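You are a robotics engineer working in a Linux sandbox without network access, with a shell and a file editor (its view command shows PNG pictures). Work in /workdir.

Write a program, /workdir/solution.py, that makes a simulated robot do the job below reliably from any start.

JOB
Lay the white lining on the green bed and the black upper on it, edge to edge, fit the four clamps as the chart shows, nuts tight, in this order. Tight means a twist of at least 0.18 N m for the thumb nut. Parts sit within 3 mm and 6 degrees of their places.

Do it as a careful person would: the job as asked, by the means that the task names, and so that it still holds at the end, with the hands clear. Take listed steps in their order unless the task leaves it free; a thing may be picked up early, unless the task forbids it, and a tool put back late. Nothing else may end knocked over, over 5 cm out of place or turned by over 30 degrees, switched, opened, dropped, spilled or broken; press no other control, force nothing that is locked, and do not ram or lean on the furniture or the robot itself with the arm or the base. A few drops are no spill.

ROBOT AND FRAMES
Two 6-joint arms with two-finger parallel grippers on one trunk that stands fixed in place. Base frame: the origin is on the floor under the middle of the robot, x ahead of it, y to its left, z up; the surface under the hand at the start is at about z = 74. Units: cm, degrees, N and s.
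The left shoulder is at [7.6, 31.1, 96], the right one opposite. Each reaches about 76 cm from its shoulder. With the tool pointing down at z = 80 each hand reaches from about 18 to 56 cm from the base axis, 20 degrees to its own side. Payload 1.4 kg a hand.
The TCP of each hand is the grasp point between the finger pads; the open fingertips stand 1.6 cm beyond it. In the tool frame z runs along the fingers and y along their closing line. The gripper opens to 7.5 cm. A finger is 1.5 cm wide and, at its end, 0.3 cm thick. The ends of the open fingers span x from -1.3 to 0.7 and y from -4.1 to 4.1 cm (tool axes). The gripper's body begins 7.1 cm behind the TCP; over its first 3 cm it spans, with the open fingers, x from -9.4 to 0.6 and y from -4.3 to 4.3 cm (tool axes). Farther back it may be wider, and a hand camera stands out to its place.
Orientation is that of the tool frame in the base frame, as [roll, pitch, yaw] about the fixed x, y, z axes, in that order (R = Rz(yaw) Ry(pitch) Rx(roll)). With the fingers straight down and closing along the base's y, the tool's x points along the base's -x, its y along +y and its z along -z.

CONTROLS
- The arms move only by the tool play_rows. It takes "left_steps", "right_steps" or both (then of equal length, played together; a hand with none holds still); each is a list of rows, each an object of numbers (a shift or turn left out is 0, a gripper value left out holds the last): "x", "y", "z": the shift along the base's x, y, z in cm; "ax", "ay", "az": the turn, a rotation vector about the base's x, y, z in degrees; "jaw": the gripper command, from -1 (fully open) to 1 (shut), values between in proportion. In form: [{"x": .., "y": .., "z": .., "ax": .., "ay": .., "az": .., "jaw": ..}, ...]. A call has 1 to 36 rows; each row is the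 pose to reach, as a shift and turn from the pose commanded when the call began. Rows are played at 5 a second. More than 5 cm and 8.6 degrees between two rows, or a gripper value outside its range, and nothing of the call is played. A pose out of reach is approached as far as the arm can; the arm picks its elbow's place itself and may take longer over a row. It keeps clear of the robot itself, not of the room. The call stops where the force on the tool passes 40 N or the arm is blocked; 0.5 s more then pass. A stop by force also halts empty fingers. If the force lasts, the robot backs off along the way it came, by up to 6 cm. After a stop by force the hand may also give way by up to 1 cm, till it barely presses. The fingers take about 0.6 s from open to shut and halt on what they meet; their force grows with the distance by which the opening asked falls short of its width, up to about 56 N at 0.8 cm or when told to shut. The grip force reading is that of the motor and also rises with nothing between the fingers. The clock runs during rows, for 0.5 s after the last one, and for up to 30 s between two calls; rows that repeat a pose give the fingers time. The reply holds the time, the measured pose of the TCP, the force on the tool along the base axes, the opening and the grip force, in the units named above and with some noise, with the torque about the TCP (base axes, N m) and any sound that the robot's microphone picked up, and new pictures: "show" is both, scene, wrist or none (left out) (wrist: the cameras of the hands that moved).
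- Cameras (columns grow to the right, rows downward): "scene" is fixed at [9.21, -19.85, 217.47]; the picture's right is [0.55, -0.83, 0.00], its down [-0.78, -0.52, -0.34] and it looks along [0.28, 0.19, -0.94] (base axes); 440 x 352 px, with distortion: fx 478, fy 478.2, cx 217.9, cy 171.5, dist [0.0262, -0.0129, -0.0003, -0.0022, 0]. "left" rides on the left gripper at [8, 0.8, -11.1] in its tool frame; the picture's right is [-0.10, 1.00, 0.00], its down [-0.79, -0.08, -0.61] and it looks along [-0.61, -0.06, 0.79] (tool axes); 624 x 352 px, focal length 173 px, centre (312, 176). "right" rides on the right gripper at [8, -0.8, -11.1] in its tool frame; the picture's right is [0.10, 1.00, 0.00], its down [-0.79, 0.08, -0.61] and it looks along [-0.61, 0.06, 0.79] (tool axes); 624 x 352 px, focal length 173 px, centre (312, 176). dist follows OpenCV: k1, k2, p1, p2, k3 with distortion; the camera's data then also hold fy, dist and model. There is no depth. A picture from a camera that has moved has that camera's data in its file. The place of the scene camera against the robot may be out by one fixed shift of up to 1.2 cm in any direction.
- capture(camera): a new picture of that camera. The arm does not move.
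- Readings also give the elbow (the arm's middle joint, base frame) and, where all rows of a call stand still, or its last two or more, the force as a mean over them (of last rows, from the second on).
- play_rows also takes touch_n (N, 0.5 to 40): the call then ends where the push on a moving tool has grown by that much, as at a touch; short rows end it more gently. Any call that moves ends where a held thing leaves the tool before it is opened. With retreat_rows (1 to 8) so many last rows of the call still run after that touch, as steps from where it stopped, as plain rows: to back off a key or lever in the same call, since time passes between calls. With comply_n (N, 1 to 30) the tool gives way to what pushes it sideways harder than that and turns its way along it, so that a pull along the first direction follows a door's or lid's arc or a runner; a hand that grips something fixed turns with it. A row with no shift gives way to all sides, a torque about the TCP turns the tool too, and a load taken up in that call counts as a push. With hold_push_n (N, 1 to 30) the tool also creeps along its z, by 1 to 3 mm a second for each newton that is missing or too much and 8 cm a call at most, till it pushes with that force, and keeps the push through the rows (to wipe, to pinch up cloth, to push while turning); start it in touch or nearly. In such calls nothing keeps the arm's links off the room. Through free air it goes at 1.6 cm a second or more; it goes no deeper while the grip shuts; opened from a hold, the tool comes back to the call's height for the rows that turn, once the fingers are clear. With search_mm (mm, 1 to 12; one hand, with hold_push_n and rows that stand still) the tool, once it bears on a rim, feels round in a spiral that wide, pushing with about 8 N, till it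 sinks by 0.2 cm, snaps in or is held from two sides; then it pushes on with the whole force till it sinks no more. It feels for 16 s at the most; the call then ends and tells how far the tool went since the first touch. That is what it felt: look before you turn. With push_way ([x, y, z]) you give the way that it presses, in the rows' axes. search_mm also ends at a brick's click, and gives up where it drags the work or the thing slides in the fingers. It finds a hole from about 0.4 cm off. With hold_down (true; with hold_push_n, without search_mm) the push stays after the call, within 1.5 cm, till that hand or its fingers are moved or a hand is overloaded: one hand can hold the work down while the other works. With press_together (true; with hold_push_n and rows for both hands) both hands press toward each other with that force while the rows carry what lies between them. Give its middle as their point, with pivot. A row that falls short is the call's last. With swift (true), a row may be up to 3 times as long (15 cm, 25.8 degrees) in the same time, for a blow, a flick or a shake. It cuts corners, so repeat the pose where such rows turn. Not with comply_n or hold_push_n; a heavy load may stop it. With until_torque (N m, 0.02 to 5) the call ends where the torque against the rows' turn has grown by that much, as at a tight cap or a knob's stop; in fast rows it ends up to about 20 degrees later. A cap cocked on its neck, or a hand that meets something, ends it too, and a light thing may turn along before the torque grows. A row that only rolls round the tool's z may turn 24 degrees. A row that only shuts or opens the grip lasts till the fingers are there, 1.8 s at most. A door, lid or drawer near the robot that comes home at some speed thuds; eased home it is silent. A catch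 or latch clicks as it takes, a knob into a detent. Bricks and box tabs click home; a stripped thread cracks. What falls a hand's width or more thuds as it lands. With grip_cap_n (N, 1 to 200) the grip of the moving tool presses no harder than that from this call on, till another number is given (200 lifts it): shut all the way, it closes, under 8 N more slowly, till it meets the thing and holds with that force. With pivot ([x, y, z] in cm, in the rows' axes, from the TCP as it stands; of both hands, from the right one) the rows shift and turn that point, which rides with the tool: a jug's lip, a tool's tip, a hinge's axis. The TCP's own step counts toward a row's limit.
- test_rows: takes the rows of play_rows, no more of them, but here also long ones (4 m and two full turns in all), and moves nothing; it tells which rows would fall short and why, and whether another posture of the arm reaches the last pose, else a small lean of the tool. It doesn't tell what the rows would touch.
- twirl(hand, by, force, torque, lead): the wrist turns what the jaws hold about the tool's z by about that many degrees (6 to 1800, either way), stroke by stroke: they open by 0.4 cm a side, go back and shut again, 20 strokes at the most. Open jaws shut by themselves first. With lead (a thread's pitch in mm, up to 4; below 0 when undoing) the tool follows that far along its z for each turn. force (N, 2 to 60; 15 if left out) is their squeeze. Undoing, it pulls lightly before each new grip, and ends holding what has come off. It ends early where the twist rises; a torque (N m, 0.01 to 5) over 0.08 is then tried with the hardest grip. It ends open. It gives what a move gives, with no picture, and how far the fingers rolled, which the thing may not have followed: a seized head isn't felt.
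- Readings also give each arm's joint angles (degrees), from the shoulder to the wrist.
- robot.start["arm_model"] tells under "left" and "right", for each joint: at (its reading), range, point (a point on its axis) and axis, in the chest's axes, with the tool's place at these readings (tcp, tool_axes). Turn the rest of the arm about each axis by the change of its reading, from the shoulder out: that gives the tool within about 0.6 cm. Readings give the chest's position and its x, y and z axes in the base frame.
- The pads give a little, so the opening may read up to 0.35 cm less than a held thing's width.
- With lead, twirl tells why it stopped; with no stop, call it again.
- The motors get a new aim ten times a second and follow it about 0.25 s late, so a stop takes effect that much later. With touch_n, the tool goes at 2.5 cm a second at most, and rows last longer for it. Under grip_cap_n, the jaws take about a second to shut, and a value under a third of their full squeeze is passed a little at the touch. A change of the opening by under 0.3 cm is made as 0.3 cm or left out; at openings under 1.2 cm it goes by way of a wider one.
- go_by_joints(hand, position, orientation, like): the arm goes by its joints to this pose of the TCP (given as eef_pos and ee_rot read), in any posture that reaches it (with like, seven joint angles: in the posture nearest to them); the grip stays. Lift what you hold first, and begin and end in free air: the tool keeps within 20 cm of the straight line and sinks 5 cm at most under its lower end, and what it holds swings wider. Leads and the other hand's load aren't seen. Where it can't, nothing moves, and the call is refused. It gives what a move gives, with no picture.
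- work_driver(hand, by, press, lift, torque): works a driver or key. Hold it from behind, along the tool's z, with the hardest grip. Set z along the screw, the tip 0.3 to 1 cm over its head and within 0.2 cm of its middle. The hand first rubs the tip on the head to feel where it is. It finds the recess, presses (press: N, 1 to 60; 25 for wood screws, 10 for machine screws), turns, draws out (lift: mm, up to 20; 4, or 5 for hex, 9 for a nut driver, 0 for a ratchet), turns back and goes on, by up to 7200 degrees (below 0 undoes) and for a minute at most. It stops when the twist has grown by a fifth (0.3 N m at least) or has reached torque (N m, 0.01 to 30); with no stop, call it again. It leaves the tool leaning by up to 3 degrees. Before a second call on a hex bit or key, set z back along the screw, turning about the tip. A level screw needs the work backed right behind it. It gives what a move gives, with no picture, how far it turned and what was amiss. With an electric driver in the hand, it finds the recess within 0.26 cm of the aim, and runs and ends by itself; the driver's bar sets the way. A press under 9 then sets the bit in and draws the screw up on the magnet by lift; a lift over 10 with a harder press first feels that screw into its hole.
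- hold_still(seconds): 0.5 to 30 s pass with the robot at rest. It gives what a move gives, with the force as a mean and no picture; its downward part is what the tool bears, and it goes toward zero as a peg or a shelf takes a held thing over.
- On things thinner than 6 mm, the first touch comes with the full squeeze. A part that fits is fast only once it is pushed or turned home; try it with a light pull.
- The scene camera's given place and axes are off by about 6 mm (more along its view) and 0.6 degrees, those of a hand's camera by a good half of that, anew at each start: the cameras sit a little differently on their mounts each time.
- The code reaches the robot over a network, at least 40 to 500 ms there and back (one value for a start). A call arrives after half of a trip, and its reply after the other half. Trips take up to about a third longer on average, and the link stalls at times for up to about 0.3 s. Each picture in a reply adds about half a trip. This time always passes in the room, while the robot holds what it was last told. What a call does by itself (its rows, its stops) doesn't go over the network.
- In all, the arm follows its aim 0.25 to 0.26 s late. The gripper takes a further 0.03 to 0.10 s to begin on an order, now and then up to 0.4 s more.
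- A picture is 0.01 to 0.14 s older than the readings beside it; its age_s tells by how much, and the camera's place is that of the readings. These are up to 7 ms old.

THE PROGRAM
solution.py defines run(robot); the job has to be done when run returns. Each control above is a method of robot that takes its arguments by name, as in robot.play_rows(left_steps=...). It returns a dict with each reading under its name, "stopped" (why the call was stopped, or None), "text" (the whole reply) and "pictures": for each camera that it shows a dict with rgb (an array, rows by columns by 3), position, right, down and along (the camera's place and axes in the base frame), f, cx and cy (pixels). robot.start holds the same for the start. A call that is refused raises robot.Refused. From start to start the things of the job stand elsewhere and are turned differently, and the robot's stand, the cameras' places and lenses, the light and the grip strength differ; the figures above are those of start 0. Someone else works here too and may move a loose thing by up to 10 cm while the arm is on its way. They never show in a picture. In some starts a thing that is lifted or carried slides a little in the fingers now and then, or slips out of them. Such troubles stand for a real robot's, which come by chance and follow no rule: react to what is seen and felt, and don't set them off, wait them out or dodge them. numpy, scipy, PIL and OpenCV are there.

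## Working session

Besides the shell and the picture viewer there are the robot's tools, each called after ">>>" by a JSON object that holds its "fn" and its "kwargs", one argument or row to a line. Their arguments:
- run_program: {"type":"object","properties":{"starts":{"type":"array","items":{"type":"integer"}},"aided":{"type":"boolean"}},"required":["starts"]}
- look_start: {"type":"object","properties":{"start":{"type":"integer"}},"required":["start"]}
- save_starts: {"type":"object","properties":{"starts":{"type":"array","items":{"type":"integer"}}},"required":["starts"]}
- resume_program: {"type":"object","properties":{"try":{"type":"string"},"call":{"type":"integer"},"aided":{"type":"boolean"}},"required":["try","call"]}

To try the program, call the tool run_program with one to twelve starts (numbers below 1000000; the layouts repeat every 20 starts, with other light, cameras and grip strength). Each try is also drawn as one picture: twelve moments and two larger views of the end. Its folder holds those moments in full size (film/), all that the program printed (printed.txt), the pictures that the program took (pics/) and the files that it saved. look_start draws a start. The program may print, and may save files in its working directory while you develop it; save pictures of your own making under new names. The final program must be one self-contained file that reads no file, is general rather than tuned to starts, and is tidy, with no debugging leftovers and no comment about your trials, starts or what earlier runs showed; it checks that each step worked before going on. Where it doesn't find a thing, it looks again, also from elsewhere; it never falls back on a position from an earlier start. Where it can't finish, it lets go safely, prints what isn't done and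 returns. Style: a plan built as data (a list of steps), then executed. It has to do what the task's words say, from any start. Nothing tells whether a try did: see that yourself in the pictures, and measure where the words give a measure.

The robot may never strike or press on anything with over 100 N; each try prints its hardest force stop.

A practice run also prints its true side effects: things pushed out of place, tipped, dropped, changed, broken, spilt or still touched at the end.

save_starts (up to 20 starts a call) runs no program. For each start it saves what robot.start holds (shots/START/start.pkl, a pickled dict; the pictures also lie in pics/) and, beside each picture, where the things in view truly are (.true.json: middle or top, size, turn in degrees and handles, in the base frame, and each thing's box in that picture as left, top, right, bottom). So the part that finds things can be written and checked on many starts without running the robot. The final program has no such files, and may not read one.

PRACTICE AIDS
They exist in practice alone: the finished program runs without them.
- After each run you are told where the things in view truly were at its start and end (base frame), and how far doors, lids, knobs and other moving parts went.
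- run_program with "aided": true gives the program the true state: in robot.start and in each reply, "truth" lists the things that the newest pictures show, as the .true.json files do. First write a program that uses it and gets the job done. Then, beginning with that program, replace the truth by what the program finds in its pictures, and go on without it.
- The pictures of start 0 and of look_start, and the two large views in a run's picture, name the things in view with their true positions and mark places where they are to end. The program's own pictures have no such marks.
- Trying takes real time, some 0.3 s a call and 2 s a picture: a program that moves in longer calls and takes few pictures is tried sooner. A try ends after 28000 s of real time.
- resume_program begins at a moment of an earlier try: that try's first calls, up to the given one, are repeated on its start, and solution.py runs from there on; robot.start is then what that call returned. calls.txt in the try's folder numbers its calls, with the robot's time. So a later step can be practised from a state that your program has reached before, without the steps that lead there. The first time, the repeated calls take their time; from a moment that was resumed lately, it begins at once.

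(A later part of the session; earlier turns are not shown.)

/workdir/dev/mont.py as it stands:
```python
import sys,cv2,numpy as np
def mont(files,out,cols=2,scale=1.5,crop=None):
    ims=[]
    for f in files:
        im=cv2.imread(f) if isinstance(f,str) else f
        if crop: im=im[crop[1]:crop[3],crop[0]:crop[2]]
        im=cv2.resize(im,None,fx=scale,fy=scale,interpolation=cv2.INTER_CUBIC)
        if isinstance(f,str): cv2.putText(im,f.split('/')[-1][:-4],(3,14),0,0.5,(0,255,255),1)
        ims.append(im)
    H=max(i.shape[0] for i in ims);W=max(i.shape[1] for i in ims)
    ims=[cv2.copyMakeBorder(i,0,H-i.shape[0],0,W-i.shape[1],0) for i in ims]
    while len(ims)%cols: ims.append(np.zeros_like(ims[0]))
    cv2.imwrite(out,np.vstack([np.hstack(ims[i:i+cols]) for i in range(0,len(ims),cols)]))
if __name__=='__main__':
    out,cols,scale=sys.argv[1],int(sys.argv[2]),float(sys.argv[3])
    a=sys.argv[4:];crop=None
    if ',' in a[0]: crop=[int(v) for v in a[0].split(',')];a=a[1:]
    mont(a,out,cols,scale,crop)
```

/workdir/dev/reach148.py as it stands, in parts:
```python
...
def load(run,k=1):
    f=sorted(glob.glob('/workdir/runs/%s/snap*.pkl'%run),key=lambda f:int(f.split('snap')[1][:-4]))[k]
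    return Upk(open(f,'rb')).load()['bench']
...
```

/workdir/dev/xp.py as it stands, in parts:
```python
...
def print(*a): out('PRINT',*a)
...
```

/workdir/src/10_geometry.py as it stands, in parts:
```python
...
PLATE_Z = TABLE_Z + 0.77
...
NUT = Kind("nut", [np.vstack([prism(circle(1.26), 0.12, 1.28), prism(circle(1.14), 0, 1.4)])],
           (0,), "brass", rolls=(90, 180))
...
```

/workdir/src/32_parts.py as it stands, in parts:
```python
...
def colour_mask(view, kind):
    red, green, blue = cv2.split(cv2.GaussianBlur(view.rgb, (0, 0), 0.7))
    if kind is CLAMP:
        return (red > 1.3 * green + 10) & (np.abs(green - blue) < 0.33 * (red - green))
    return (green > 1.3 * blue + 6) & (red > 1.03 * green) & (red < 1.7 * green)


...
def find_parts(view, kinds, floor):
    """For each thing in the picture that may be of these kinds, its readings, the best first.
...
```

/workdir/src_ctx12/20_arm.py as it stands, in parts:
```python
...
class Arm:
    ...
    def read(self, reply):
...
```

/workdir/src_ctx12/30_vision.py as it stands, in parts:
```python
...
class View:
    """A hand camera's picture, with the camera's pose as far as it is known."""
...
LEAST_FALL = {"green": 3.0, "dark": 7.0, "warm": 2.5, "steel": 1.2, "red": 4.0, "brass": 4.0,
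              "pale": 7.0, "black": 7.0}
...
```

```bash
cd /workdir; ls runs/078_start209/pics | grep png | tr '\n' ' '; cat dev/vw.py; cat dev/harness.py | head -150
```

```text
000_left.png 000_right.png 000_scene.png 001_left.png 001_right.png 002_left.png 002_right.png 005_left.png 007_left.png 008_left.png 010_left.png 011_left.png 013_left.png 016_right.png 017_right.png 019_right.png 020_right.png 021_right.png 023_right.png 024_left.png 024_right.png 027_left.png 038_left.png 043_left.png 048_left.png 054_left.png 059_left.png 084_left.png 091_left.png 096_left.png 104_left.png 111_left.png 114_left.png 115_left.png 115_right.png 118_right.png 126_right.png 130_right.png 135_right.png 140_right.png 148_right.png 149_left.png 149_right.png 151_left.png 153_left.png 156_left.png 160_left.png 167_left.png 169_left.png 173_left.png 177_left.png 184_left.png 185_left.png 186_left.png 196_left.png 197_left.png 200_left.png 204_left.png 210_left.png 212_left.png 217_left.png 218_left.png 223_left.png 226_left.png 233_left.png 235_right.png 246_right.png 248_left.png 250_right.png 260_right.png 261_right.png 272_right.png 273_right.png 285_right.png 286_left.png 286_right.png 287_left.png 287_right.png 288_left.png 288_right.png 290_left.png 293_left.png 297_left.png 302_left.png 311_left.png 318_left.png 325_left.png 334_left.png 345_left.png 347_right.png 348_left.png 348_right.png 349_left.png 349_right.png 352_left.png 353_left.png 353_right.png 354_left.png 354_right.png 356_right.png 357_left.png 357_right.png 358_left.png 358_right.png 360_left.png 361_left.png 362_left.png 362_right.png 364_left.png 364_right.png 366_right.png 368_left.png import sys,pickle,cv2,numpy as np
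sys.path.insert(0,'/workdir/dev')
from mont import mont
ims=[]
crop=[int(v) for v in sys.argv[1].split(',')];scale=float(sys.argv[2]);cols=int(sys.argv[3])
for a in sys.argv[4:]:
    run,ns=a.split(':');V=pickle.load(open(f'/workdir/runs/{run}/views.pkl','rb'))
    for n in ns.split(','):
        v=[v for v in V if v['n']==int(n)][-1]
        im=cv2.resize(np.ascontiguousarray(v['pic']['rgb'][crop[1]:crop[3],crop[0]:crop[2],::-1]),None,fx=scale,fy=scale,interpolation=cv2.INTER_CUBIC)
        cv2.putText(im,f'{run} {n}',(3,14),0,0.5,(0,255,255),1);ims.append(im)
mont(ims,'/tmp/m.png',cols,1)


# ================================================================ development harness
import pickle, time, traceback, io
np.set_printoptions(precision=2,suppress=True,linewidth=220)
def out(*a):
    with open('out.txt','a') as f: f.write(' '.join(map(str,a))+'\n')
class Logged:
    def __init__(s,robot,base=0):
        s._r=robot;s.n=base;s.start=robot.start;s.Refused=robot.Refused;s.t0=time.time();s.last=robot.start;s.truth=robot.start.get('truth',[]);s.calls=[]
    def __getattr__(s,name):
        f=getattr(s._r,name)
        def g(**kw):
            if time.time()-s.t0>globals().get('WALL',4200): raise RuntimeError('wall')
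            r=f(**kw);s.n+=1
            if 'time_s' in r: s.last=r
            if r.get('truth') and r.get('pictures'): s.truth=r['truth']
            extra=[l[:260] for l in r['text'].split('\n') if l and not l.startswith(('left_','right_','time_s','chest','left joints','right joints','pictures','left picture','right picture'))]
            if extra or r.get('stopped'): out('   !',s.n,name,r.get('stopped'),extra)
            if 'time_s' in r: open('calls2.txt','a').write('%d %.1f %s L %.2f %.0f R %.2f %.0f\n'%(s.n,r['time_s'],name,r['left_finger_gap'],r['left_grip_force'],r['right_finger_gap'],r['right_grip_force']))
            return r
        return g
class Pk(pickle.Pickler):
    def persistent_id(s,o):
        if isinstance(o,Logged): return 'ROBOT'
        if isinstance(o,Kind) and o.roll: return '%s.fallen[%d]'%(o.name.upper(),o.upright.fallen.index(o))
        if isinstance(o,(type,Kind,Cloth)) or callable(o):
            for k,v in globals().items():
                if v is o: return k
class Upk(pickle.Unpickler):
    def persistent_load(s,k): return G['robot'] if k=='ROBOT' else eval(k)
G={'views':[]}
def stamp(): r=G['robot'];return '%d t%.0f w%.0f'%(r.n,r.last['time_s'],time.time()-r.t0)
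def snap(**kw):
    b=G['bench'];reply=b.rig.reply;b.rig.reply=None
    with open('snap%d.pkl'%G['robot'].n,'wb') as f: Pk(f).dump(dict(bench=b,P=G['P'],**kw))
    b.rig.reply=reply;out('SNAP',stamp(),{k:v for k,v in kw.items() if k=='step'})
def say(arm,tag='',*more):
    T=arm.tool;Q=inverse(G['bench'].pallet)@T if G['bench'].pallet is not None else T
    out(stamp(),tag,arm.side[0],Q[:3,3],'yaw %.1f tilt'%(yaw_of(Q)/DEG),Q[:2,2]/DEG,'F',arm.force,'M',arm.moment,'gap',arm.gap,arm.grip,*more)
def truths(name): return [t for t in G['robot'].truth if name in t['name']]
def to_world(frame): return G['bench'].pallet@inverse(flat_pose(G['P'],0))@frame
def true_frame(t): return to_world(flat_pose([*t['centre'][:2],t['yaw']*DEG+np.pi],t['centre'][2]-t['size'][2]/2)@pose([0.1*('clamp' in t['name']),0,0]))
def true_part(kind,near):
    ts=truths('finger clamp' if kind is CLAMP else 'thumb nut')
    if ts: return min(ts,key=lambda t:np.linalg.norm(true_frame(t)[:3,3]-near))
OWN=np.array([(9.3,-10.9),(9.3,10.9),(-8.8,4.8),(-8.8,-4.8)])
def cloth_truth():
    for t in truths('junior'):
        c=np.array(t['own_corners'])
        if abs(t['centre'][1]-G['P'][1])<15: out('      TRUE',t['name'][7:],(c[:,:2]-G['P'][:2]-OWN).round(1).tolist(),c[:,2],'top',t['top_z'],'open',t['lies_open'],'c',(np.array(t['centre'][:2])-G['P'][:2]-[1,0]).round(1))
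def true_place(name):
    c=np.array(truths(name)[0]['own_corners'])[:,:2];m=OWN.mean(0);s=(OWN-m).T@(c-c.mean(0))
    yaw=np.arctan2(s[0,1]-s[1,0],s[0,0]+s[1,1]);return to_world(flat_pose(np.r_[c.mean(0)-turn([0,0,yaw])[:2,:2]@m,yaw],0))
def brief(step): return '%s %s'%(step[:3].round(2),(step[3:]/DEG).round(1))
_look=Bench.look
def look(self,arm,view=None,*a,**kw):
    view=view or self.rig.view(arm);C0=view.camera;cov=view.covariance;n=len(arm.sightings)
    v=_look(self,arm,view,*a,**kw)
    say(arm,'look','| cam moved',brief(difference(v.camera,C0)),'used' if len(arm.sightings)>n else 'UNUSED')
    G["robot"].truth=G["robot"].truth
    G['views'].append(dict(n=G['robot'].n,side=arm.side,pic=dict(rgb=v.rgb.astype(np.uint8),f=v.focal,cx=v.centre[0],cy=v.centre[1]),prior=C0,cov=cov,cam=v.camera,mount=v.mount,gap=arm.gap,truth=G['robot'].truth,P=G['P'],pallet=self.pallet,joints=arm.joints,play=arm.play,errors=arm.errors))
    return v
Bench.look=look
def setup(robot):
    if robot.start['time_s']>1:
        tr_,call=open('/workdir/dev/resume.txt').read().split()[:2]
        G['robot']=Logged(robot,int(call))
        st=Upk(open('/workdir/runs/%s/snap%s.pkl'%(tr_,call),'rb')).load()
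        G['bench'],G['P']=st['bench'],st['P'];G['bench'].rig.reply=robot.start
        if not hasattr(G['bench'],'may_have_fallen'): G['bench'].may_have_fallen=set()
        for p in G['bench'].loose:
            if not hasattr(p,'beliefs'): p.beliefs={p.kind.upright:0.05}
        return st
    G['robot']=Logged(robot);G['bench']=Bench(Rig(G['robot']));G['P']=np.zeros(3)
    for t in robot.start.get('truth',[]):
        if 'lining' in t['name']: G['P']=np.array([t['centre'][0]+2.5,t['centre'][1]-31.48,0])
        if 'upper' in t['name']: G['P']=np.array([t['centre'][0]+2.5,t['centre'][1]+31.52,0])
    return {}
def run(robot):
    st=setup(robot)
    try: experiment(G['bench'],st)
    except Exception: out(traceback.format_exc()[-1500:])
    out('END',stamp())
    pickle.dump(G['views'],open('views.pkl','wb'))
```

```bash
cd /workdir; cat > dev/pv.py <<'E'
import sys,cv2,numpy as np
sys.path.insert(0,'/workdir/dev')
from mont import mont
crop=[int(v) for v in sys.argv[1].split(',')];scale=float(sys.argv[2]);cols=int(sys.argv[3]);ims=[]
for a in sys.argv[4:]:
    run,ns=a.split(':')
    for n in ns.split(','):
        im=cv2.imread(f'/workdir/runs/{run}/pics/{n}.png')[crop[1]:crop[3],crop[0]:crop[2]]
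        im=cv2.resize(im,None,fx=scale,fy=scale,interpolation=cv2.INTER_CUBIC)
        cv2.putText(im,n,(3,14),0,0.5,(0,255,255),1);ims.append(im)
mont(ims,'/tmp/m.png',cols,1)
E
python3 dev/pv.py 0,0,624,352 1 2 078_start209:235_right,246_right,248_left,250_right,260_right,261_right,272_right,273_right
```

```text
(no output)
```

View /tmp/m.png

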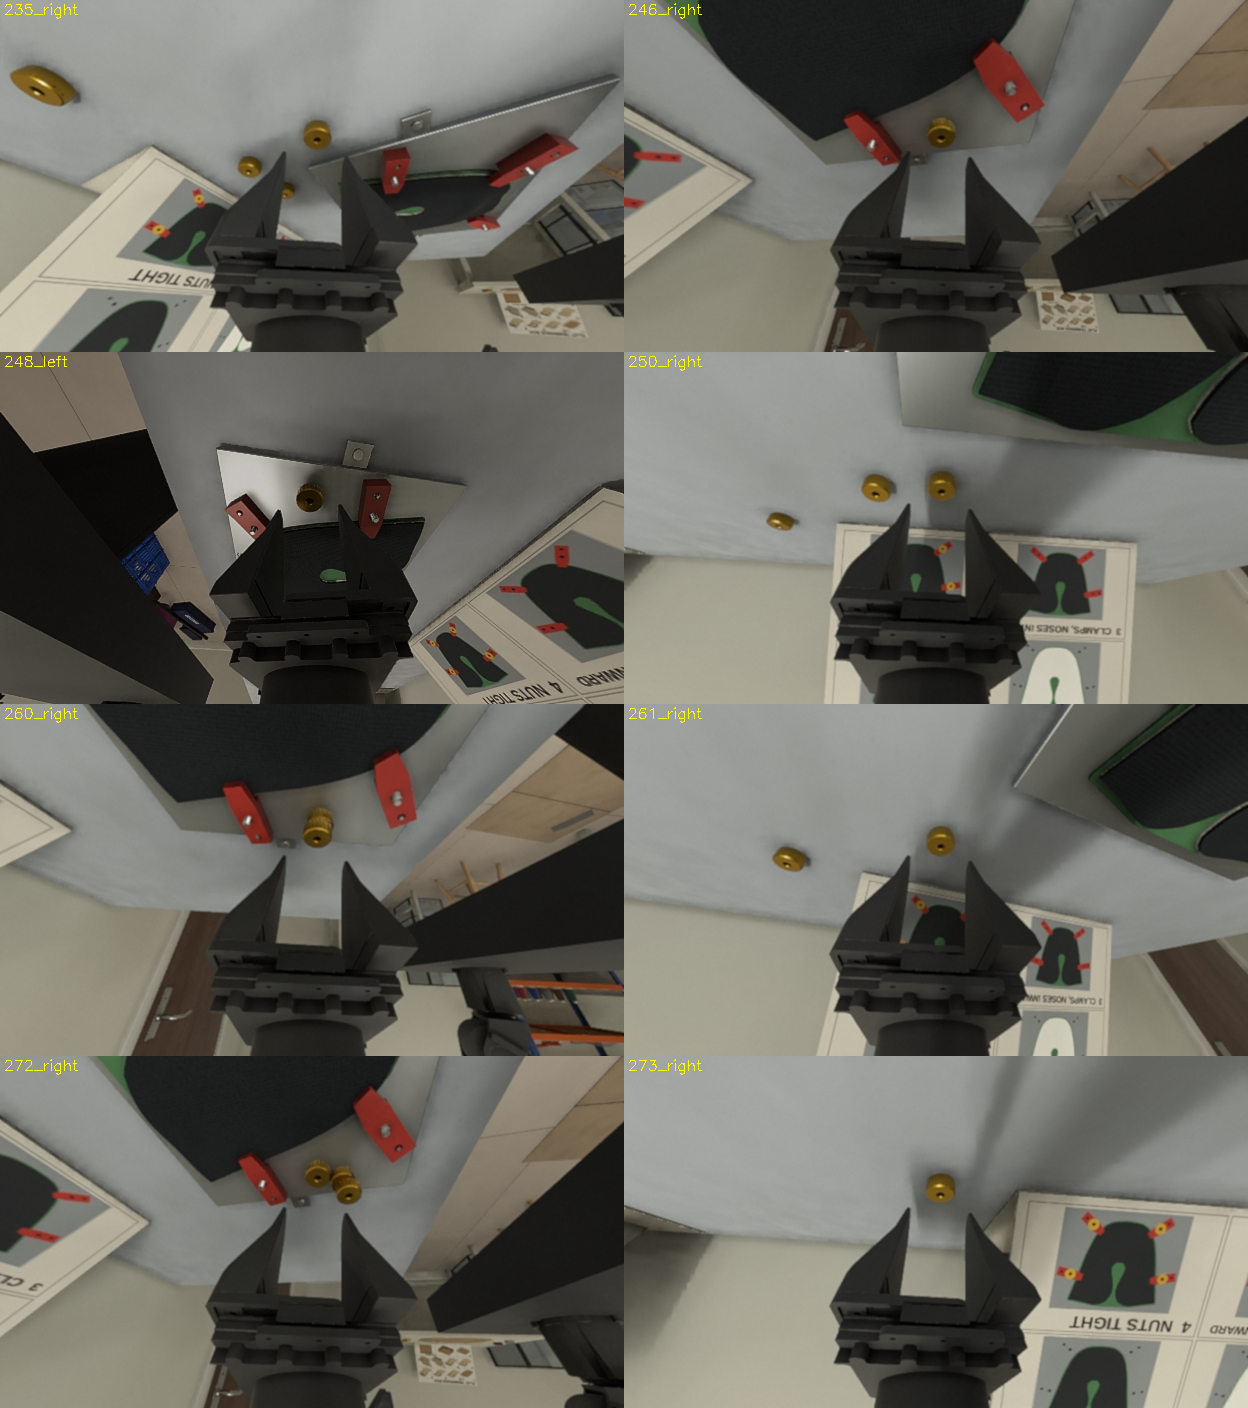

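```bash
cd /workdir; cat src/30_vision.py; cat dev/lib.py; cat runs/078_start209/pics/248_left.json
```

```text
# ---------------------------------------------------------------- pictures

def hand_solids(gap):
    """Convex point sets in the tool frame that make up the hand as its camera sees it."""
    finger = np.vstack([FINGER, [(-5.5, 0, -5.3), (0.7, 0, -5.3), (0.7, 2.6, -6.6)]])
    finger = finger + [0, gap / 2, 0]
    body = [(x, y, z) for x in (-9, 0.9) for y in (-5.0, 5.0) for z in (-5.9, -12)]
    return [finger, finger * [1, -1, 1], np.array(body)]


class View:
    """A hand camera's picture, with the camera's pose as far as it is known."""

    def __init__(self, picture, camera, covariance, mount, gap):
        self.rgb = picture["rgb"].astype(np.float32)
        self.focal = picture["f"]
        self.centre = np.array([picture["cx"], picture["cy"]], float)
        self.camera, self.covariance, self.mount, self.gap = camera, covariance, mount, gap
        red, green, blue = cv2.split(self.rgb)
        dark, warm = -(red + green + blue) / 3, (red + green) / 2 - blue
        greenness = green - (red + blue) / 2
        self.channels = {
            "green": greenness,
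            "dark": dark,
            "black": dark - 3 * greenness,
            "warm": warm,
            "steel": cv2.GaussianBlur(warm, (0, 0), 0.7),
            "red": red - (green + blue) / 2,
            "brass": np.minimum(red, green) - blue,
            "pale": red,
        }
        self.hidden = np.zeros(red.shape, np.uint8)
        for solid in hand_solids(gap):
            self.hide(solid, mount)

    @property
    def tool(self):
        return self.camera @ inverse(self.mount)

    def hide(self, solid, camera=None, border=3):
        """Leaves the part of the picture that a convex solid covers out of all searches."""
        pixels, depth = self.project(solid, camera)
        if depth.min() > 0.3:
            hull = cv2.convexHull(np.round(np.clip(pixels, -4000, 4000)).astype(np.int32))
            cv2.fillConvexPoly(self.hidden, hull, 1)
            cv2.polylines(self.hidden, [hull], True, 1, 2 * border)

    def project(self, points, camera=None):
        local = apply(inverse(self.camera if camera is None else camera), points)
        depth = local[..., 2:]
        return local[..., :2] / np.maximum(depth, 0.05) * self.focal + self.centre, depth[..., 0]

    def on_plane(self, pixels, z):
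        """Where the rays through these pixels meet a level plane; nan where they don't."""
        flat = (np.asarray(pixels, float) - self.centre) / self.focal
        rays = np.concatenate([flat, np.ones(flat.shape[:-1] + (1,))], -1) @ self.camera[:3, :3].T
        reach = (z - self.camera[2, 3]) / np.where(rays[..., 2:] < -0.05, rays[..., 2:], np.nan)
        return self.camera[:3, 3] + rays * reach

    def shows(self, pixels, masked=True):
        height, width = self.hidden.shape
        inside = ((pixels > 3) & (pixels < [width - 4, height - 4])).all(-1)
        if not masked:
            return inside
        index = np.clip(np.round(pixels), 0, [width - 1, height - 1]).astype(int)
        return inside & (self.hidden[index[..., 1], index[..., 0]] == 0)

    @staticmethod
    def sample(image, pixels):
        if not pixels.size:
            return np.zeros(pixels.shape[:-1] + image.shape[2:])
        grid = np.ascontiguousarray(pixels, np.float32).reshape(len(pixels), -1, 2)
        values = cv2.remap(image, grid, None, cv2.INTER_LINEAR, borderMode=cv2.BORDER_REPLICATE)
        return values.reshape(pixels.shape[:-1] + image.shape[2:])

    def edges(self, channel, pixels, normals, reach):
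        """Along each outward normal, where the channel falls most steeply, and how steeply."""
        runs = np.arange(-reach - 2, reach + 2.01, 0.5)
        across = np.column_stack([-normals[:, 1], normals[:, 0]])
        profile = sum(self.sample(self.channels[channel], (pixels + k * across)[:, None]
                                  + runs[None, :, None] * normals[:, None]) for k in (-1, 0, 1))
        fall = ndimage.gaussian_filter1d(profile / 3, 1.6, axis=1, order=1) * -2
        best = fall[:, 4:-4].argmax(1) + 4
        before, peak, after = (fall[np.arange(len(best)), best + k] for k in (-1, 0, 1))
        fine = 0.5 * (before - after) / np.minimum(before - 2 * peak + after, -1e-6)
        offsets = runs[best] + 0.5 * np.clip(fine, -1, 1)
        return offsets, np.where((peak >= before) & (peak >= after), peak, 0)

    def tint(self, channel):
        """A colour channel as a share of the brightness, so that shadows count for little."""
        if channel == "dark":
            return -np.log(12 - self.channels["dark"]) / 2
        return self.channels[channel] / (12 - self.channels["dark"])


LEAST_FALL = {"green": 3.0, "dark": 7.0, "warm": 2.5, "steel": 1.2, "red": 4.0, "brass": 4.0,
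              "pale": 7.0, "black": 7.0}
EDGE_NOISE = 0.6


class Body:
    """A rigid thing whose outline is sought in a picture.

    Its outline is a function of the eye's position in the body's frame that gives points and
    tangents, running counterclockwise round the thing as the eye sees it. The spread says how
    far its pose may be off, by a step in world axes; without one it is fixed.
    """

    def __init__(self, frame, outline, channel, spread=None, masked=True, check=None):
        self.frame = self.expected = frame
        self.outline, self.channel, self.masked, self.check = outline, channel, masked, check
        self.spread = None if spread is None else np.maximum(spread, 1e-5)
        self.in_view = self.matched = self.closeness = 0

    def measure(self, view, reach):
        """Finds the outline's edges near where they are expected."""
        self.points, tangents = self.outline(apply(inverse(self.frame), view.camera[:3, 3]))
        world = apply(self.frame, self.points)
        pixels, depth = view.project(world)
        ahead = view.project(apply(self.frame, self.points + 0.02 * tangents))[0] - pixels
        self.normals = unit(np.column_stack([-ahead[:, 1], ahead[:, 0]]))
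        self.visible = (depth > 3) & view.shows(pixels, self.masked)
        pixels = np.where(self.visible[:, None], pixels, 0)
        offsets, fall = view.edges(self.channel, pixels, self.normals, reach)
        self.found = pixels + offsets[:, None] * self.normals
        self.good = (self.visible & (fall > LEAST_FALL[self.channel])
                     & view.shows(self.found, self.masked))
        if self.check:
            self.good &= self.check(view, self.found, self.normals)

    def linearise(self, view):
        """Each edge's miss in pixels, with its slopes by the camera's step and by the body's."""
        world = apply(self.frame, self.points[self.good])
        pixels, depth = view.project(world)
        normals = self.normals[self.good]
        misses = ((self.found[self.good] - pixels) * normals).sum(1)
        inward = -((pixels - view.centre) * normals).sum(1)
        slopes = np.column_stack([normals * view.focal, inward]) / depth[:, None]
        slopes = slopes @ view.camera[:3, :3].T
        by_camera = -np.hstack([slopes, cross(world - view.camera[:3, 3], slopes)])
        by_body = np.hstack([slopes, cross(world - self.frame[:3, 3], slopes)])
        self.in_view, self.matched = self.visible.sum(), (np.abs(misses) < 1.0).sum()
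        self.closeness = (1 / (1 + misses ** 2)).sum()
        return misses, by_camera, by_body

    @property
    def match(self):
        return self.matched / max(self.in_view, 1)


def fit(view, bodies, reaches, move_camera=True):
    """Moves the camera and the loose bodies till their outlines lie on the picture's edges.

    Returns what the picture alone says of the camera: a pose and its information matrix.
    """
    loose = [body for body in bodies if body.spread is not None]
    size = 6 + 6 * len(loose)
    expected = view.camera
    prior = np.linalg.inv(view.covariance) if move_camera else 1e10 * np.eye(6)
    for reach in reaches:
        for body in bodies:
            body.measure(view, reach)
        for _ in range(3):
            normal, pull = np.zeros((size, size)), np.zeros(size)
            for body in bodies:
                misses, by_camera, by_body = body.linearise(view)
                slopes = np.zeros((len(misses), size))
                slopes[:, :6] = by_camera
                if body in loose:
                    own = slice(6 + 6 * loose.index(body), 12 + 6 * loose.index(body))
                    slopes[:, own] = by_body
                    normal[own, own] += np.diag(body.spread ** -2.0)
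                    pull[own] += difference(body.expected, body.frame) / body.spread ** 2
                scale = max(0.5, reach / 4)
                weights = 1 / (1 + (misses / scale) ** 2) / max(EDGE_NOISE, scale) ** 2
                normal += slopes.T @ (slopes * weights[:, None])
                pull += slopes.T @ (misses * weights)
            seen = (normal.copy(), pull.copy(), view.camera)
            normal[:6, :6] += prior
            pull[:6] += prior @ difference(expected, view.camera)
            step = np.linalg.solve(normal, pull)
            view.camera = nudged(view.camera, step[:6])
            for k, body in enumerate(loose):
                body.frame = nudged(body.frame, step[6 + 6 * k:12 + 6 * k])
    if move_camera:
        view.covariance = np.linalg.inv(normal)[:6, :6]
    normal, pull, camera = seen
    share = normal[:6, 6:] @ np.linalg.inv(normal[6:, 6:])
    information = normal[:6, :6] - share @ normal[6:, :6]
    damping = np.diag([1.0] * 3 + [400.0] * 3)
    step = np.linalg.solve(information + damping, pull[:6] - share @ pull[6:])
    return nudged(camera, step), information


def flat_outline(polygon, spacing, wall=0.0, where=None):
    """The top of a flat thing, or the part of it where a test holds.

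    On its near side it shows its wall, which is that high; with None that side is left out.
    """
    points, tangents = (at_height(part, 0) for part in along_edges(polygon, spacing, 0.6))
    if where:
        points, tangents = points[where(points)], tangents[where(points)]

    def outline(eye):
        far = cross(points - eye, tangents)[:, 2] > 0
        if wall is None:
            return points[far], tangents[far]
        return points - np.outer(~far, wall * UP), tangents
    return outline


def finger_outline(gap):
    points, tangents = [], []
    for first, count in ((0, 16), (1, 4), (3, 8), (4, 12)):
        side = FINGER[first + 1] - FINGER[first]
        points += [FINGER[first] + side * k for k in np.linspace(0.15, 0.88, count)]
        tangents += [-unit(side)] * count
    points = np.array(points) + [0, gap / 2, 0]
    mirror = np.array([1, -1, 1])
    both = np.vstack([points, points * mirror]), np.vstack([tangents, tangents * -mirror])
    return lambda eye: both


BED_OUTLINE = flat_outline(BED, 0.6)
PLATE_OUTLINE = flat_outline(PLATE, 1.2, wall=None)


def green_beside(way):
    """A test that keeps the edges with a broad green inside (way -1) or outside (way 1)."""
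    def check(view, pixels, normals):
        beside = pixels[:, None] + way * np.array([[1.5], [3.0]]) * normals[:, None]
        return (view.sample(view.tint("green"), beside) > 0.17).all(1)
    return check


def flat_spread(shift, yaw):
    return np.array([shift, shift, 0.01, 0, 0, yaw])


def find_flat(view, image, polygon, z, middle, reach, yaws=np.arange(0, 360, 10) * DEG):
    """Where, within reach of the middle, a flat shape stands out best as bright in the image.

    The image is laid out on the plane, and the shape's inside is compared with a band round it.
    Gives the place, or None if nothing stands out.
    """
    cell, half = 0.5, 32
    runs = np.arange(-int(reach / cell) - half, int(reach / cell) + half + 1) * cell
    grid = np.stack(np.meshgrid(middle[0] + runs, middle[1] + runs), -1)
    pixels, depth = view.project(np.dstack([grid, np.full(grid.shape[:2], z)]))
    seen = (view.shows(pixels) & (depth > 3)).astype(np.float32)
    values = view.sample(image, pixels)
    layers = cv2.merge([seen, seen * values, seen * values ** 2])
    best = (1.0, None)
    for yaw in yaws:
        corners = polygon @ turn([0, 0, yaw])[:2, :2].T / cell + half
        shape = cv2.fillPoly(np.zeros((2 * half + 1,) * 2, np.float32),
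                             [np.round(corners * 16).astype(np.int32)], 1, shift=4)
        share, means, variance = 1, [], 0.02 ** 2
        for area in (shape - cv2.erode(shape, np.ones((9, 9))),
                     cv2.dilate(shape, np.ones((7, 7))) - shape):
            sums = cv2.filter2D(layers, -1, area / area.sum())[half:-half, half:-half]
            count = np.maximum(sums[..., 0], 1e-3)
            means.append(sums[..., 1] / count)
            variance = variance + np.maximum(sums[..., 2] / count - means[-1] ** 2, 0)
            share = np.minimum(share, count)
        score = (means[0] - means[1]) / np.sqrt(variance) * np.clip(2.5 * share - 0.5, 0, 1)
        if score.max() > best[0]:
            where = np.unravel_index(score.argmax(), score.shape)
            best = (score.max(), np.r_[grid[half:-half, half:-half][where], yaw])
    return best[1]
import pickle,numpy as np,glob,json,sys,time
exec(''.join(open(p).read() for p in sorted(glob.glob('/workdir/src/*.py'))))
np.set_printoptions(precision=2,suppress=True,linewidth=200)
def surveys():
    for f in sorted(glob.glob('/workdir/runs/02[78]_*/views.pkl')):
        d=pickle.load(open(f,'rb'))
        if len(d['log'])>5: yield f.split('/')[-2],d
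def view_of(e,key='cam'): return View(e['pic'],e[key],e['cov'],e['mount'],e['gap'])
def true_frame(t):
    return flat_pose([*t['centre'][:2],t['yaw']*DEG+np.pi],t['centre'][2]-t['size'][2]/2)@pose([0.1*('clamp' in t['name']),0,0])
def tile(v,c,half=30,K=5,marks=(),label='',gamma=0.8):
    x0,y0=np.round(np.array(c)-half).astype(int)
    im=cv2.warpAffine(v.rgb.astype(np.uint8)[:,:,::-1],np.float32([[K,0,-x0*K+0.],[0,K,-y0*K+0.]]),(int(2*half*K),int(2*half*K)),flags=cv2.INTER_CUBIC)
    im=(255*(im/255.)**gamma).astype(np.uint8)
    for px,col in marks:
        for q in (np.array(px)-[x0,y0])*K: cv2.circle(im,tuple(np.round(np.clip(q,-1e4,1e4)).astype(int)),1,col,-1)
    cv2.putText(im,label,(2,12),0,0.4,(0,255,255),1)
    return im
def sheet(tiles,cols,path='/workdir/v/m.png'):
    tiles=list(tiles)
    while len(tiles)%cols: tiles.append(tiles[0]*0)
    cv2.imwrite(path,np.vstack([np.hstack(tiles[k:k+cols]) for k in range(0,len(tiles),cols)]))
{"position": [33.19, 19.3, 91.3], "right": [0.9893, 0.1458, -0.0019], "down": [0.1183, -0.7951, 0.5949], "along": [0.0852, -0.5888, -0.8039], "f": 173.3, "cx": 312.0, "cy": 176.0, "age_s": 0.03}
```

```bash
cd /workdir; python3 dev/pv.py 270,115,350,175 6 3 078_start209:248_left,290_left,293_left,297_left,302_left,311_left; python3 - <<'E'
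import cv2,numpy as np
im=cv2.imread('/workdir/runs/078_start209/pics/248_left.png')[...,::-1]
np.set_printoptions(linewidth=250)
for c in range(3): print(im[130:163:2,294:328:2,c])
E
```

```text
[[136 131 122 114 102  88  67  51  38  35  33  37  41  45  51  56  59]
 [136 130 123 116 111  42  36  33  33  36  50  35  36  41  46  53  60]
 [138 131 126 103  45  36  38  36  33  36  42  34  39  37  41  51  55]
 [139 134 129  70  61  39  59  59  57  41  39  27  37  40  39  47  53]
 [142 139 109  51  58  64  47  32  32  39  50  61  41  38  41  44  49]
 [144 147  79  33  29  28  30  28  30  31  30  33  74  81  49  46  49]
 [146 153  39  28  32  31  30  30  28  29  30  34  37  81  49  45  48]
 [149 101  23  35  31  31  31  31  32  30  31  36  35  39  63  46  48]
 [148  80  29  32  33  31  34   8  16  36  32  36  37  35  66  47  50]
 [147  70  37  39  38  34  14  11  14   6  32  35  36  37  48  48  49]
 [144 125  52  54  49  39  60  10  13  16  32  35  37  39  43  48  51]
 [141 151  56  71  63  51  50  30  85  47  31  34  37  37  50  54  55]
 [139 140  91  75  73  59  51  39  35  30  31  35  35  28  69  55  58]
 [138 135 138  79  68  58  48  39  34  33  32  32  29  82  72  63  63]
 [138 134 130 131 125  54  41  33  28  27  27  38  95  80  75  75  71]
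 [135 132 128 125 122 122 125 110  92 103 108  95  89  84  82  80  78]
 [136 133 129 125 122 116 111 107 103  99 100  96  93  89  87  84  82]]
[[134 128 119 112 101  86  64  46  35  32  31  35  38  43  48  53  56]
 [134 128 120 114 109  37  30  25  26  29  44  31  33  39  43  51  57]
 [135 128 123  98  38  27  27  25  22  27  33  27  35  34  39  49  52]
 [136 131 125  59  46  26  43  43  43  28  28  16  28  35  37  45  50]
 [139 137  99  36  43  49  32  18  18  26  37  47  28  29  37  42  47]
 [142 142  66  20  17  17  19  19  20  20  19  19  58  65  41  44  47]
 [145 148  28  18  22  21  20  20  18  19  20  23  22  61  37  42  46]
 [146  96  14  23  20  21  20  21  22  19  21  24  23  22  49  42  47]
 [145  73  18  21  22  20  25   1   7  26  21  24  25  21  51  42  47]
 [145  63  24  27  26  23   5   5   6   0  22  23  23  25  35  43  47]
 [141 119  37  38  34  25  47   2   3   5  22  23  25  27  33  45  49]
 [139 147  42  51  44  36  36  17  70  33  20  23  25  26  43  52  53]
 [137 138  81  56  54  42  36  27  22  19  20  24  24  22  67  54  56]
 [136 133 134  68  51  40  33  27  22  22  21  22  22  80  70  62  61]
 [135 131 128 128 119  44  30  23  18  19  20  34  93  79  73  73  69]
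 [133 130 126 122 120 120 123 107  88 100 106  94  88  83  80  78  76]
 [133 131 126 123 120 114 110 106 101  98  99  95  91  88  85  82  80]]
[[125 119 112 104  93  79  59  39  27  25  24  29  31  35  40  45  48]
 [125 119 112 107 102  28  18  11  12  16  33  23  27  33  36  43  49]
 [127 120 115  88  24   9   6   4   1   8  15  13  25  28  32  41  44]
 [128 123 113  40  21   0  12  12  13   2   4   0  12  25  30  38  43]
 [131 128  83  11  17  20   4   0   0   1  11  19   3  13  28  36  41]
 [133 131  46   0   0   0   1   1   2   3   0   0  26  38  29  37  40]
 [136 137  11   0   4   4   2   2   1   2   2   3   0  29  19  34  39]
 [137  87   0   5   2   3   2   3   4   1   1   4   2   0  24  34  40]
 [137  64   2   2   3   2  10   0   0  11   2   4   5   0  27  32  40]
 [136  52   3   3   3   1   0   1   1   0   4   3   3   2  14  34  41]
 [133 109  12   7   6   0  24   0   0   0   3   3   3   4  14  38  42]
 [131 138  19  14  10   6   9   0  44   9   1   3   3   4  30  44  46]
 [128 129  66  21  15   8   8   2   0   0   1   4   5   7  59  47  48]
 [127 125 126  49  19   8   5   4   2   3   3   5  10  72  64  54  54]
 [126 123 119 119 106  26  10   5   3   4   8  25  85  72  66  66  62]
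 [125 123 118 114 112 112 115  98  80  93  99  87  81  75  72  70  68]
 [124 122 118 115 112 107 102  98  94  91  92  87  84  80  77  74  71]]
```

View /tmp/m.png

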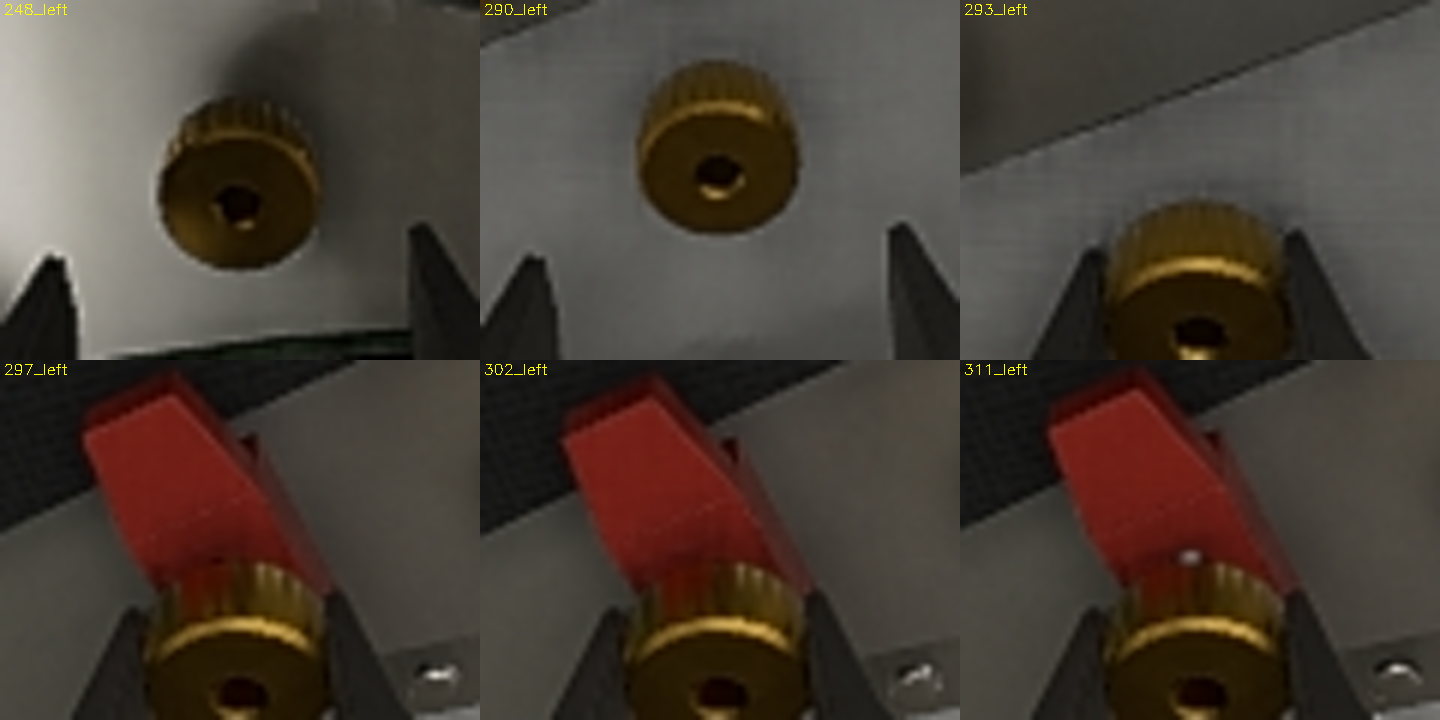

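```bash
cd /workdir; python3 dev/pv.py 160,40,470,240 1.5 3 078_start209:285_right,290_left,293_left,297_left,302_left,311_left,318_left,325_left,334_left,345_left,347_right,352_left; sed -n 280,370p runs/078_start209/calls.txt | tr '\n' ';' | sed 's/ s play_rows//g'
```

```text
280 710.1;281 712.6;282 715.0;283 719.3;284 721.1;285 725.6;286 727.5;287 730.1;288 732.6;289 735.0;290 739.5;291 741.3;292 745.0;293 747.3;294 749.4;295 751.2;296 753.0;297 758.7;298 763.7;299 768.0;300 770.8;301 774.3;302 776.4;303 780.9;304 784.1;305 788.9;306 792.5;307 795.9;308 799.0;309 803.6;310 805.3;311 813.9;312 821.2;313 823.7;314 827.1;315 835.0;316 842.1;317 847.5;318 853.3;319 854.5;
```

View /tmp/m.png

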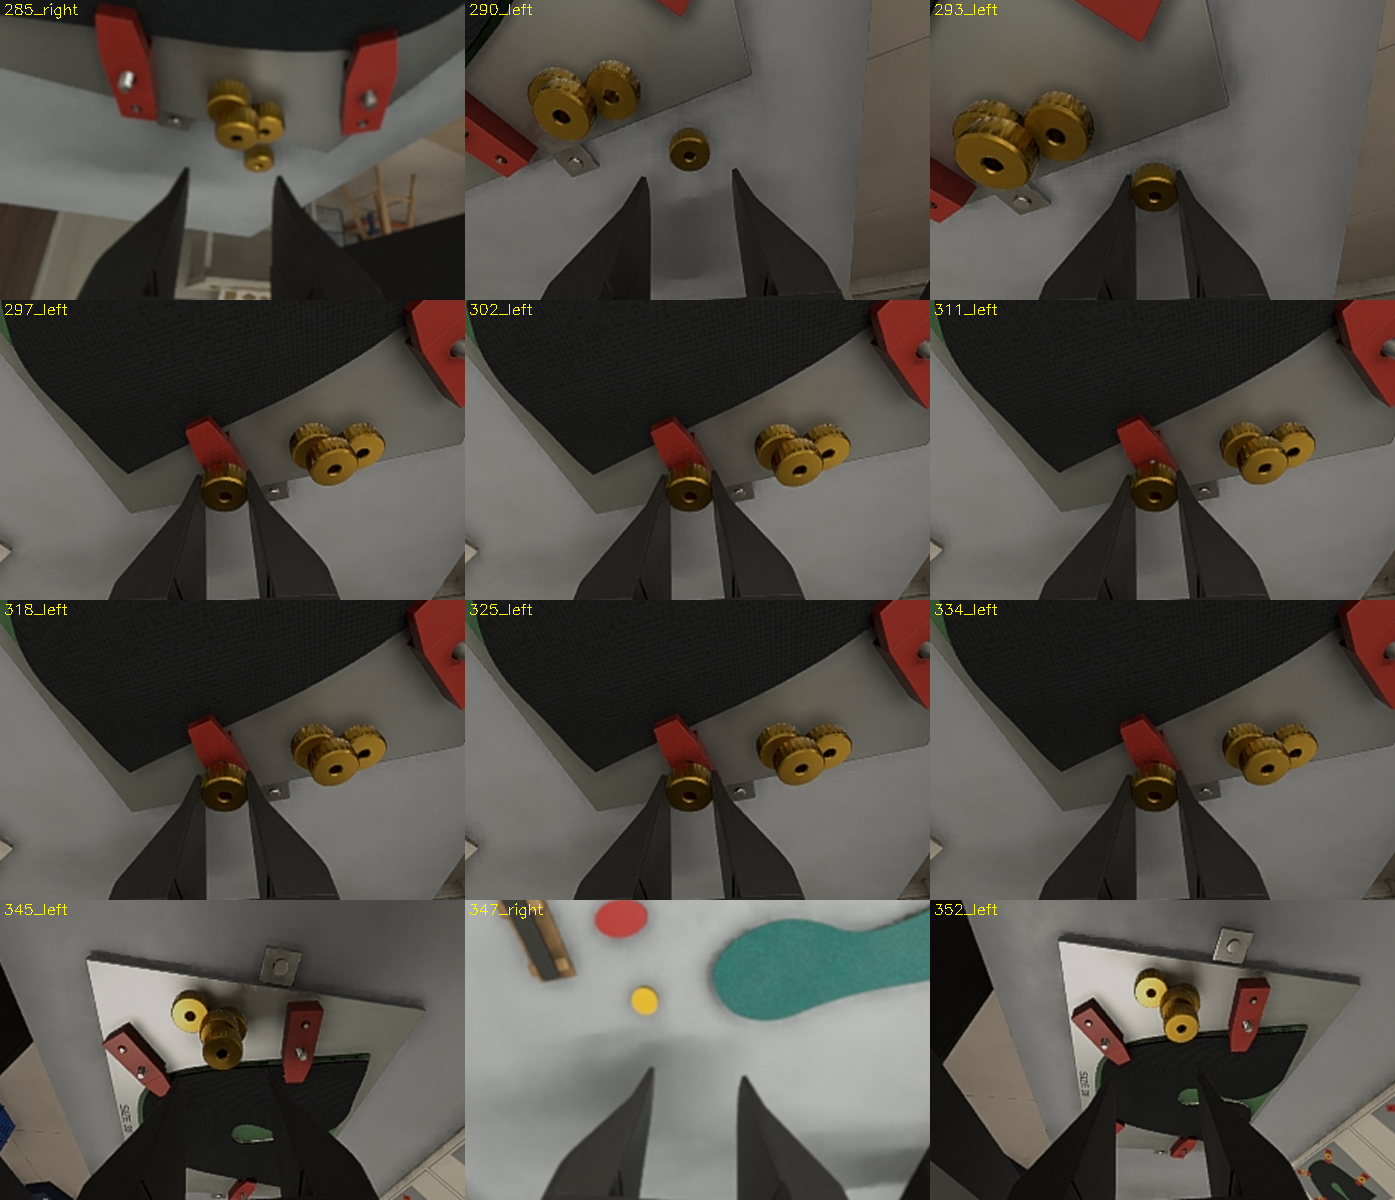

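```bash
cd /workdir; cat > dev/n209.py <<'E'
exec(open('/workdir/dev/lib.py').read())
def pic_view(run,name,gap=4.7):
    j=json.load(open(f'/workdir/runs/{run}/pics/{name}.json'))
    rgb=cv2.imread(f'/workdir/runs/{run}/pics/{name}.png')[...,::-1]
    C=np.eye(4);C[:3,:3]=np.column_stack([j['right'],j['down'],j['along']]);C[:3,3]=j['position']
    s=1 if 'left' in name else -1
    M=np.eye(4);M[:3,:3]=np.column_stack([[-0.1*s,1,0],[-0.79,-0.08*s,-0.61],[-0.61,-0.06*s,0.79]]);M[:3,3]=[8,0.8*s,-11.1]
    return View(dict(rgb=rgb,f=j['f'],cx=j['cx'],cy=j['cy']),C,np.eye(6),M,gap)
if __name__=='__main__':
  for lf in (4,3,2,1.5,1):
    LEAST_FALL['brass']=lf
    for name in ['246_right','248_left','290_left']:
        v=pic_view('078_start209',name)
        m=colour_mask(v,NUT)
        _fp=fit_part
        def fit_part(*a):
            p=_fp(*a);print('     fit',p.position,'%.2f %.2f'%(p.match,p.holes));return p
        print(lf,name,m[130:163,294:328].sum())
        th=find_parts(v,[NUT],lambda p:PLATE_Z)
        fit_part=_fp
E
python3 dev/n209.py; ls dev | tr '\n' ' '; ls runs/*/views.pkl | wc -l
```

```text
4 246_right 386
     fit [34.66 14.87 74.77] 0.50 0.38
     fit [34.67 14.84 74.77] 0.53 0.49
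     fit [34.68 14.84 74.77] 0.56 0.44
4 248_left 543
     fit [34.1  11.44 74.77] 0.53 0.68
4 290_left 511
     fit [30.46 17.44 74.77] 0.56 0.63
3 246_right 386
     fit [34.66 14.87 74.77] 0.50 0.38
     fit [34.67 14.84 74.77] 0.53 0.49
     fit [34.68 14.84 74.77] 0.56 0.44
3 248_left 543
     fit [34.1  11.43 74.77] 0.78 0.68
3 290_left 511
     fit [30.46 17.44 74.77] 0.56 0.63
2 246_right 386
     fit [34.66 14.87 74.77] 0.50 0.38
     fit [34.67 14.84 74.77] 0.53 0.49
     fit [34.68 14.84 74.77] 0.56 0.44
2 248_left 543
     fit [34.1  11.43 74.77] 0.78 0.68
2 290_left 511
     fit [30.46 17.44 74.77] 0.56 0.63
1.5 246_right 386
     fit [34.66 14.87 74.77] 0.50 0.38
     fit [34.67 14.84 74.77] 0.53 0.49
     fit [34.68 14.84 74.77] 0.56 0.44
1.5 248_left 543
     fit [34.1  11.43 74.77] 0.78 0.68
1.5 290_left 511
     fit [30.46 17.44 74.77] 0.56 0.63
1 246_right 386
     fit [34.66 14.87 74.77] 0.50 0.38
     fit [34.67 14.84 74.77] 0.53 0.49
     fit [34.68 14.84 74.77] 0.56 0.44
1 248_left 543
     fit [34.1  11.43 74.77] 0.78 0.68
1 290_left 511
     fit [30.46 17.44 74.77] 0.56 0.63
C49.npy __pycache__ ba.pkl ba.py ck.sh cl.sh cl2.sh clampfit.py cs.sh e1.py e10.py e11.py e2.py e3.py e4.py e5.py e6.py e7.py e8.py e9.py e_common.py exp_base.py fingers.py fingers2.py fric.py geo0.py hand.py harness.py judge.py kcal.py kcal2.py kin0.py last.sh layouts.py lib.py lib0.py mont.py n209.py pk.sh pl.sh pplot.py pstat.py pstat2.py pv.py r1.py reach148.py reach2.py resume.txt snapl.py studs.py sum.sh survey.py t_app.py t_chart.py t_dbg.py t_face.py t_far.py t_far2.py t_flat.py t_held.py t_held2.py t_insp.py t_insp2.py t_lay.py t_lay2.py t_lie.py t_lie2.py t_lie3.py t_near.py t_parts.py t_plan.py t_plate.py t_reach.py t_scan.py t_shape.py t_splay.py t_spring.py t_tint.py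 t_tuck.py t_tuck2.py t_tuck3.py t_twist.py t_where.py t_z.py up.py variant.txt vw.py way139.py x1.py x10.py x11.py x12.py x13.py x14.py x15.py x16.py x2.py x20.py x21.py x22.py x23.py x24.py x25.py x26.py x27.py x3.py x30.py x31.py x4.py x5.py x6.py x7.py x8.py x9.py xc.py xk.py xp.py 153
```

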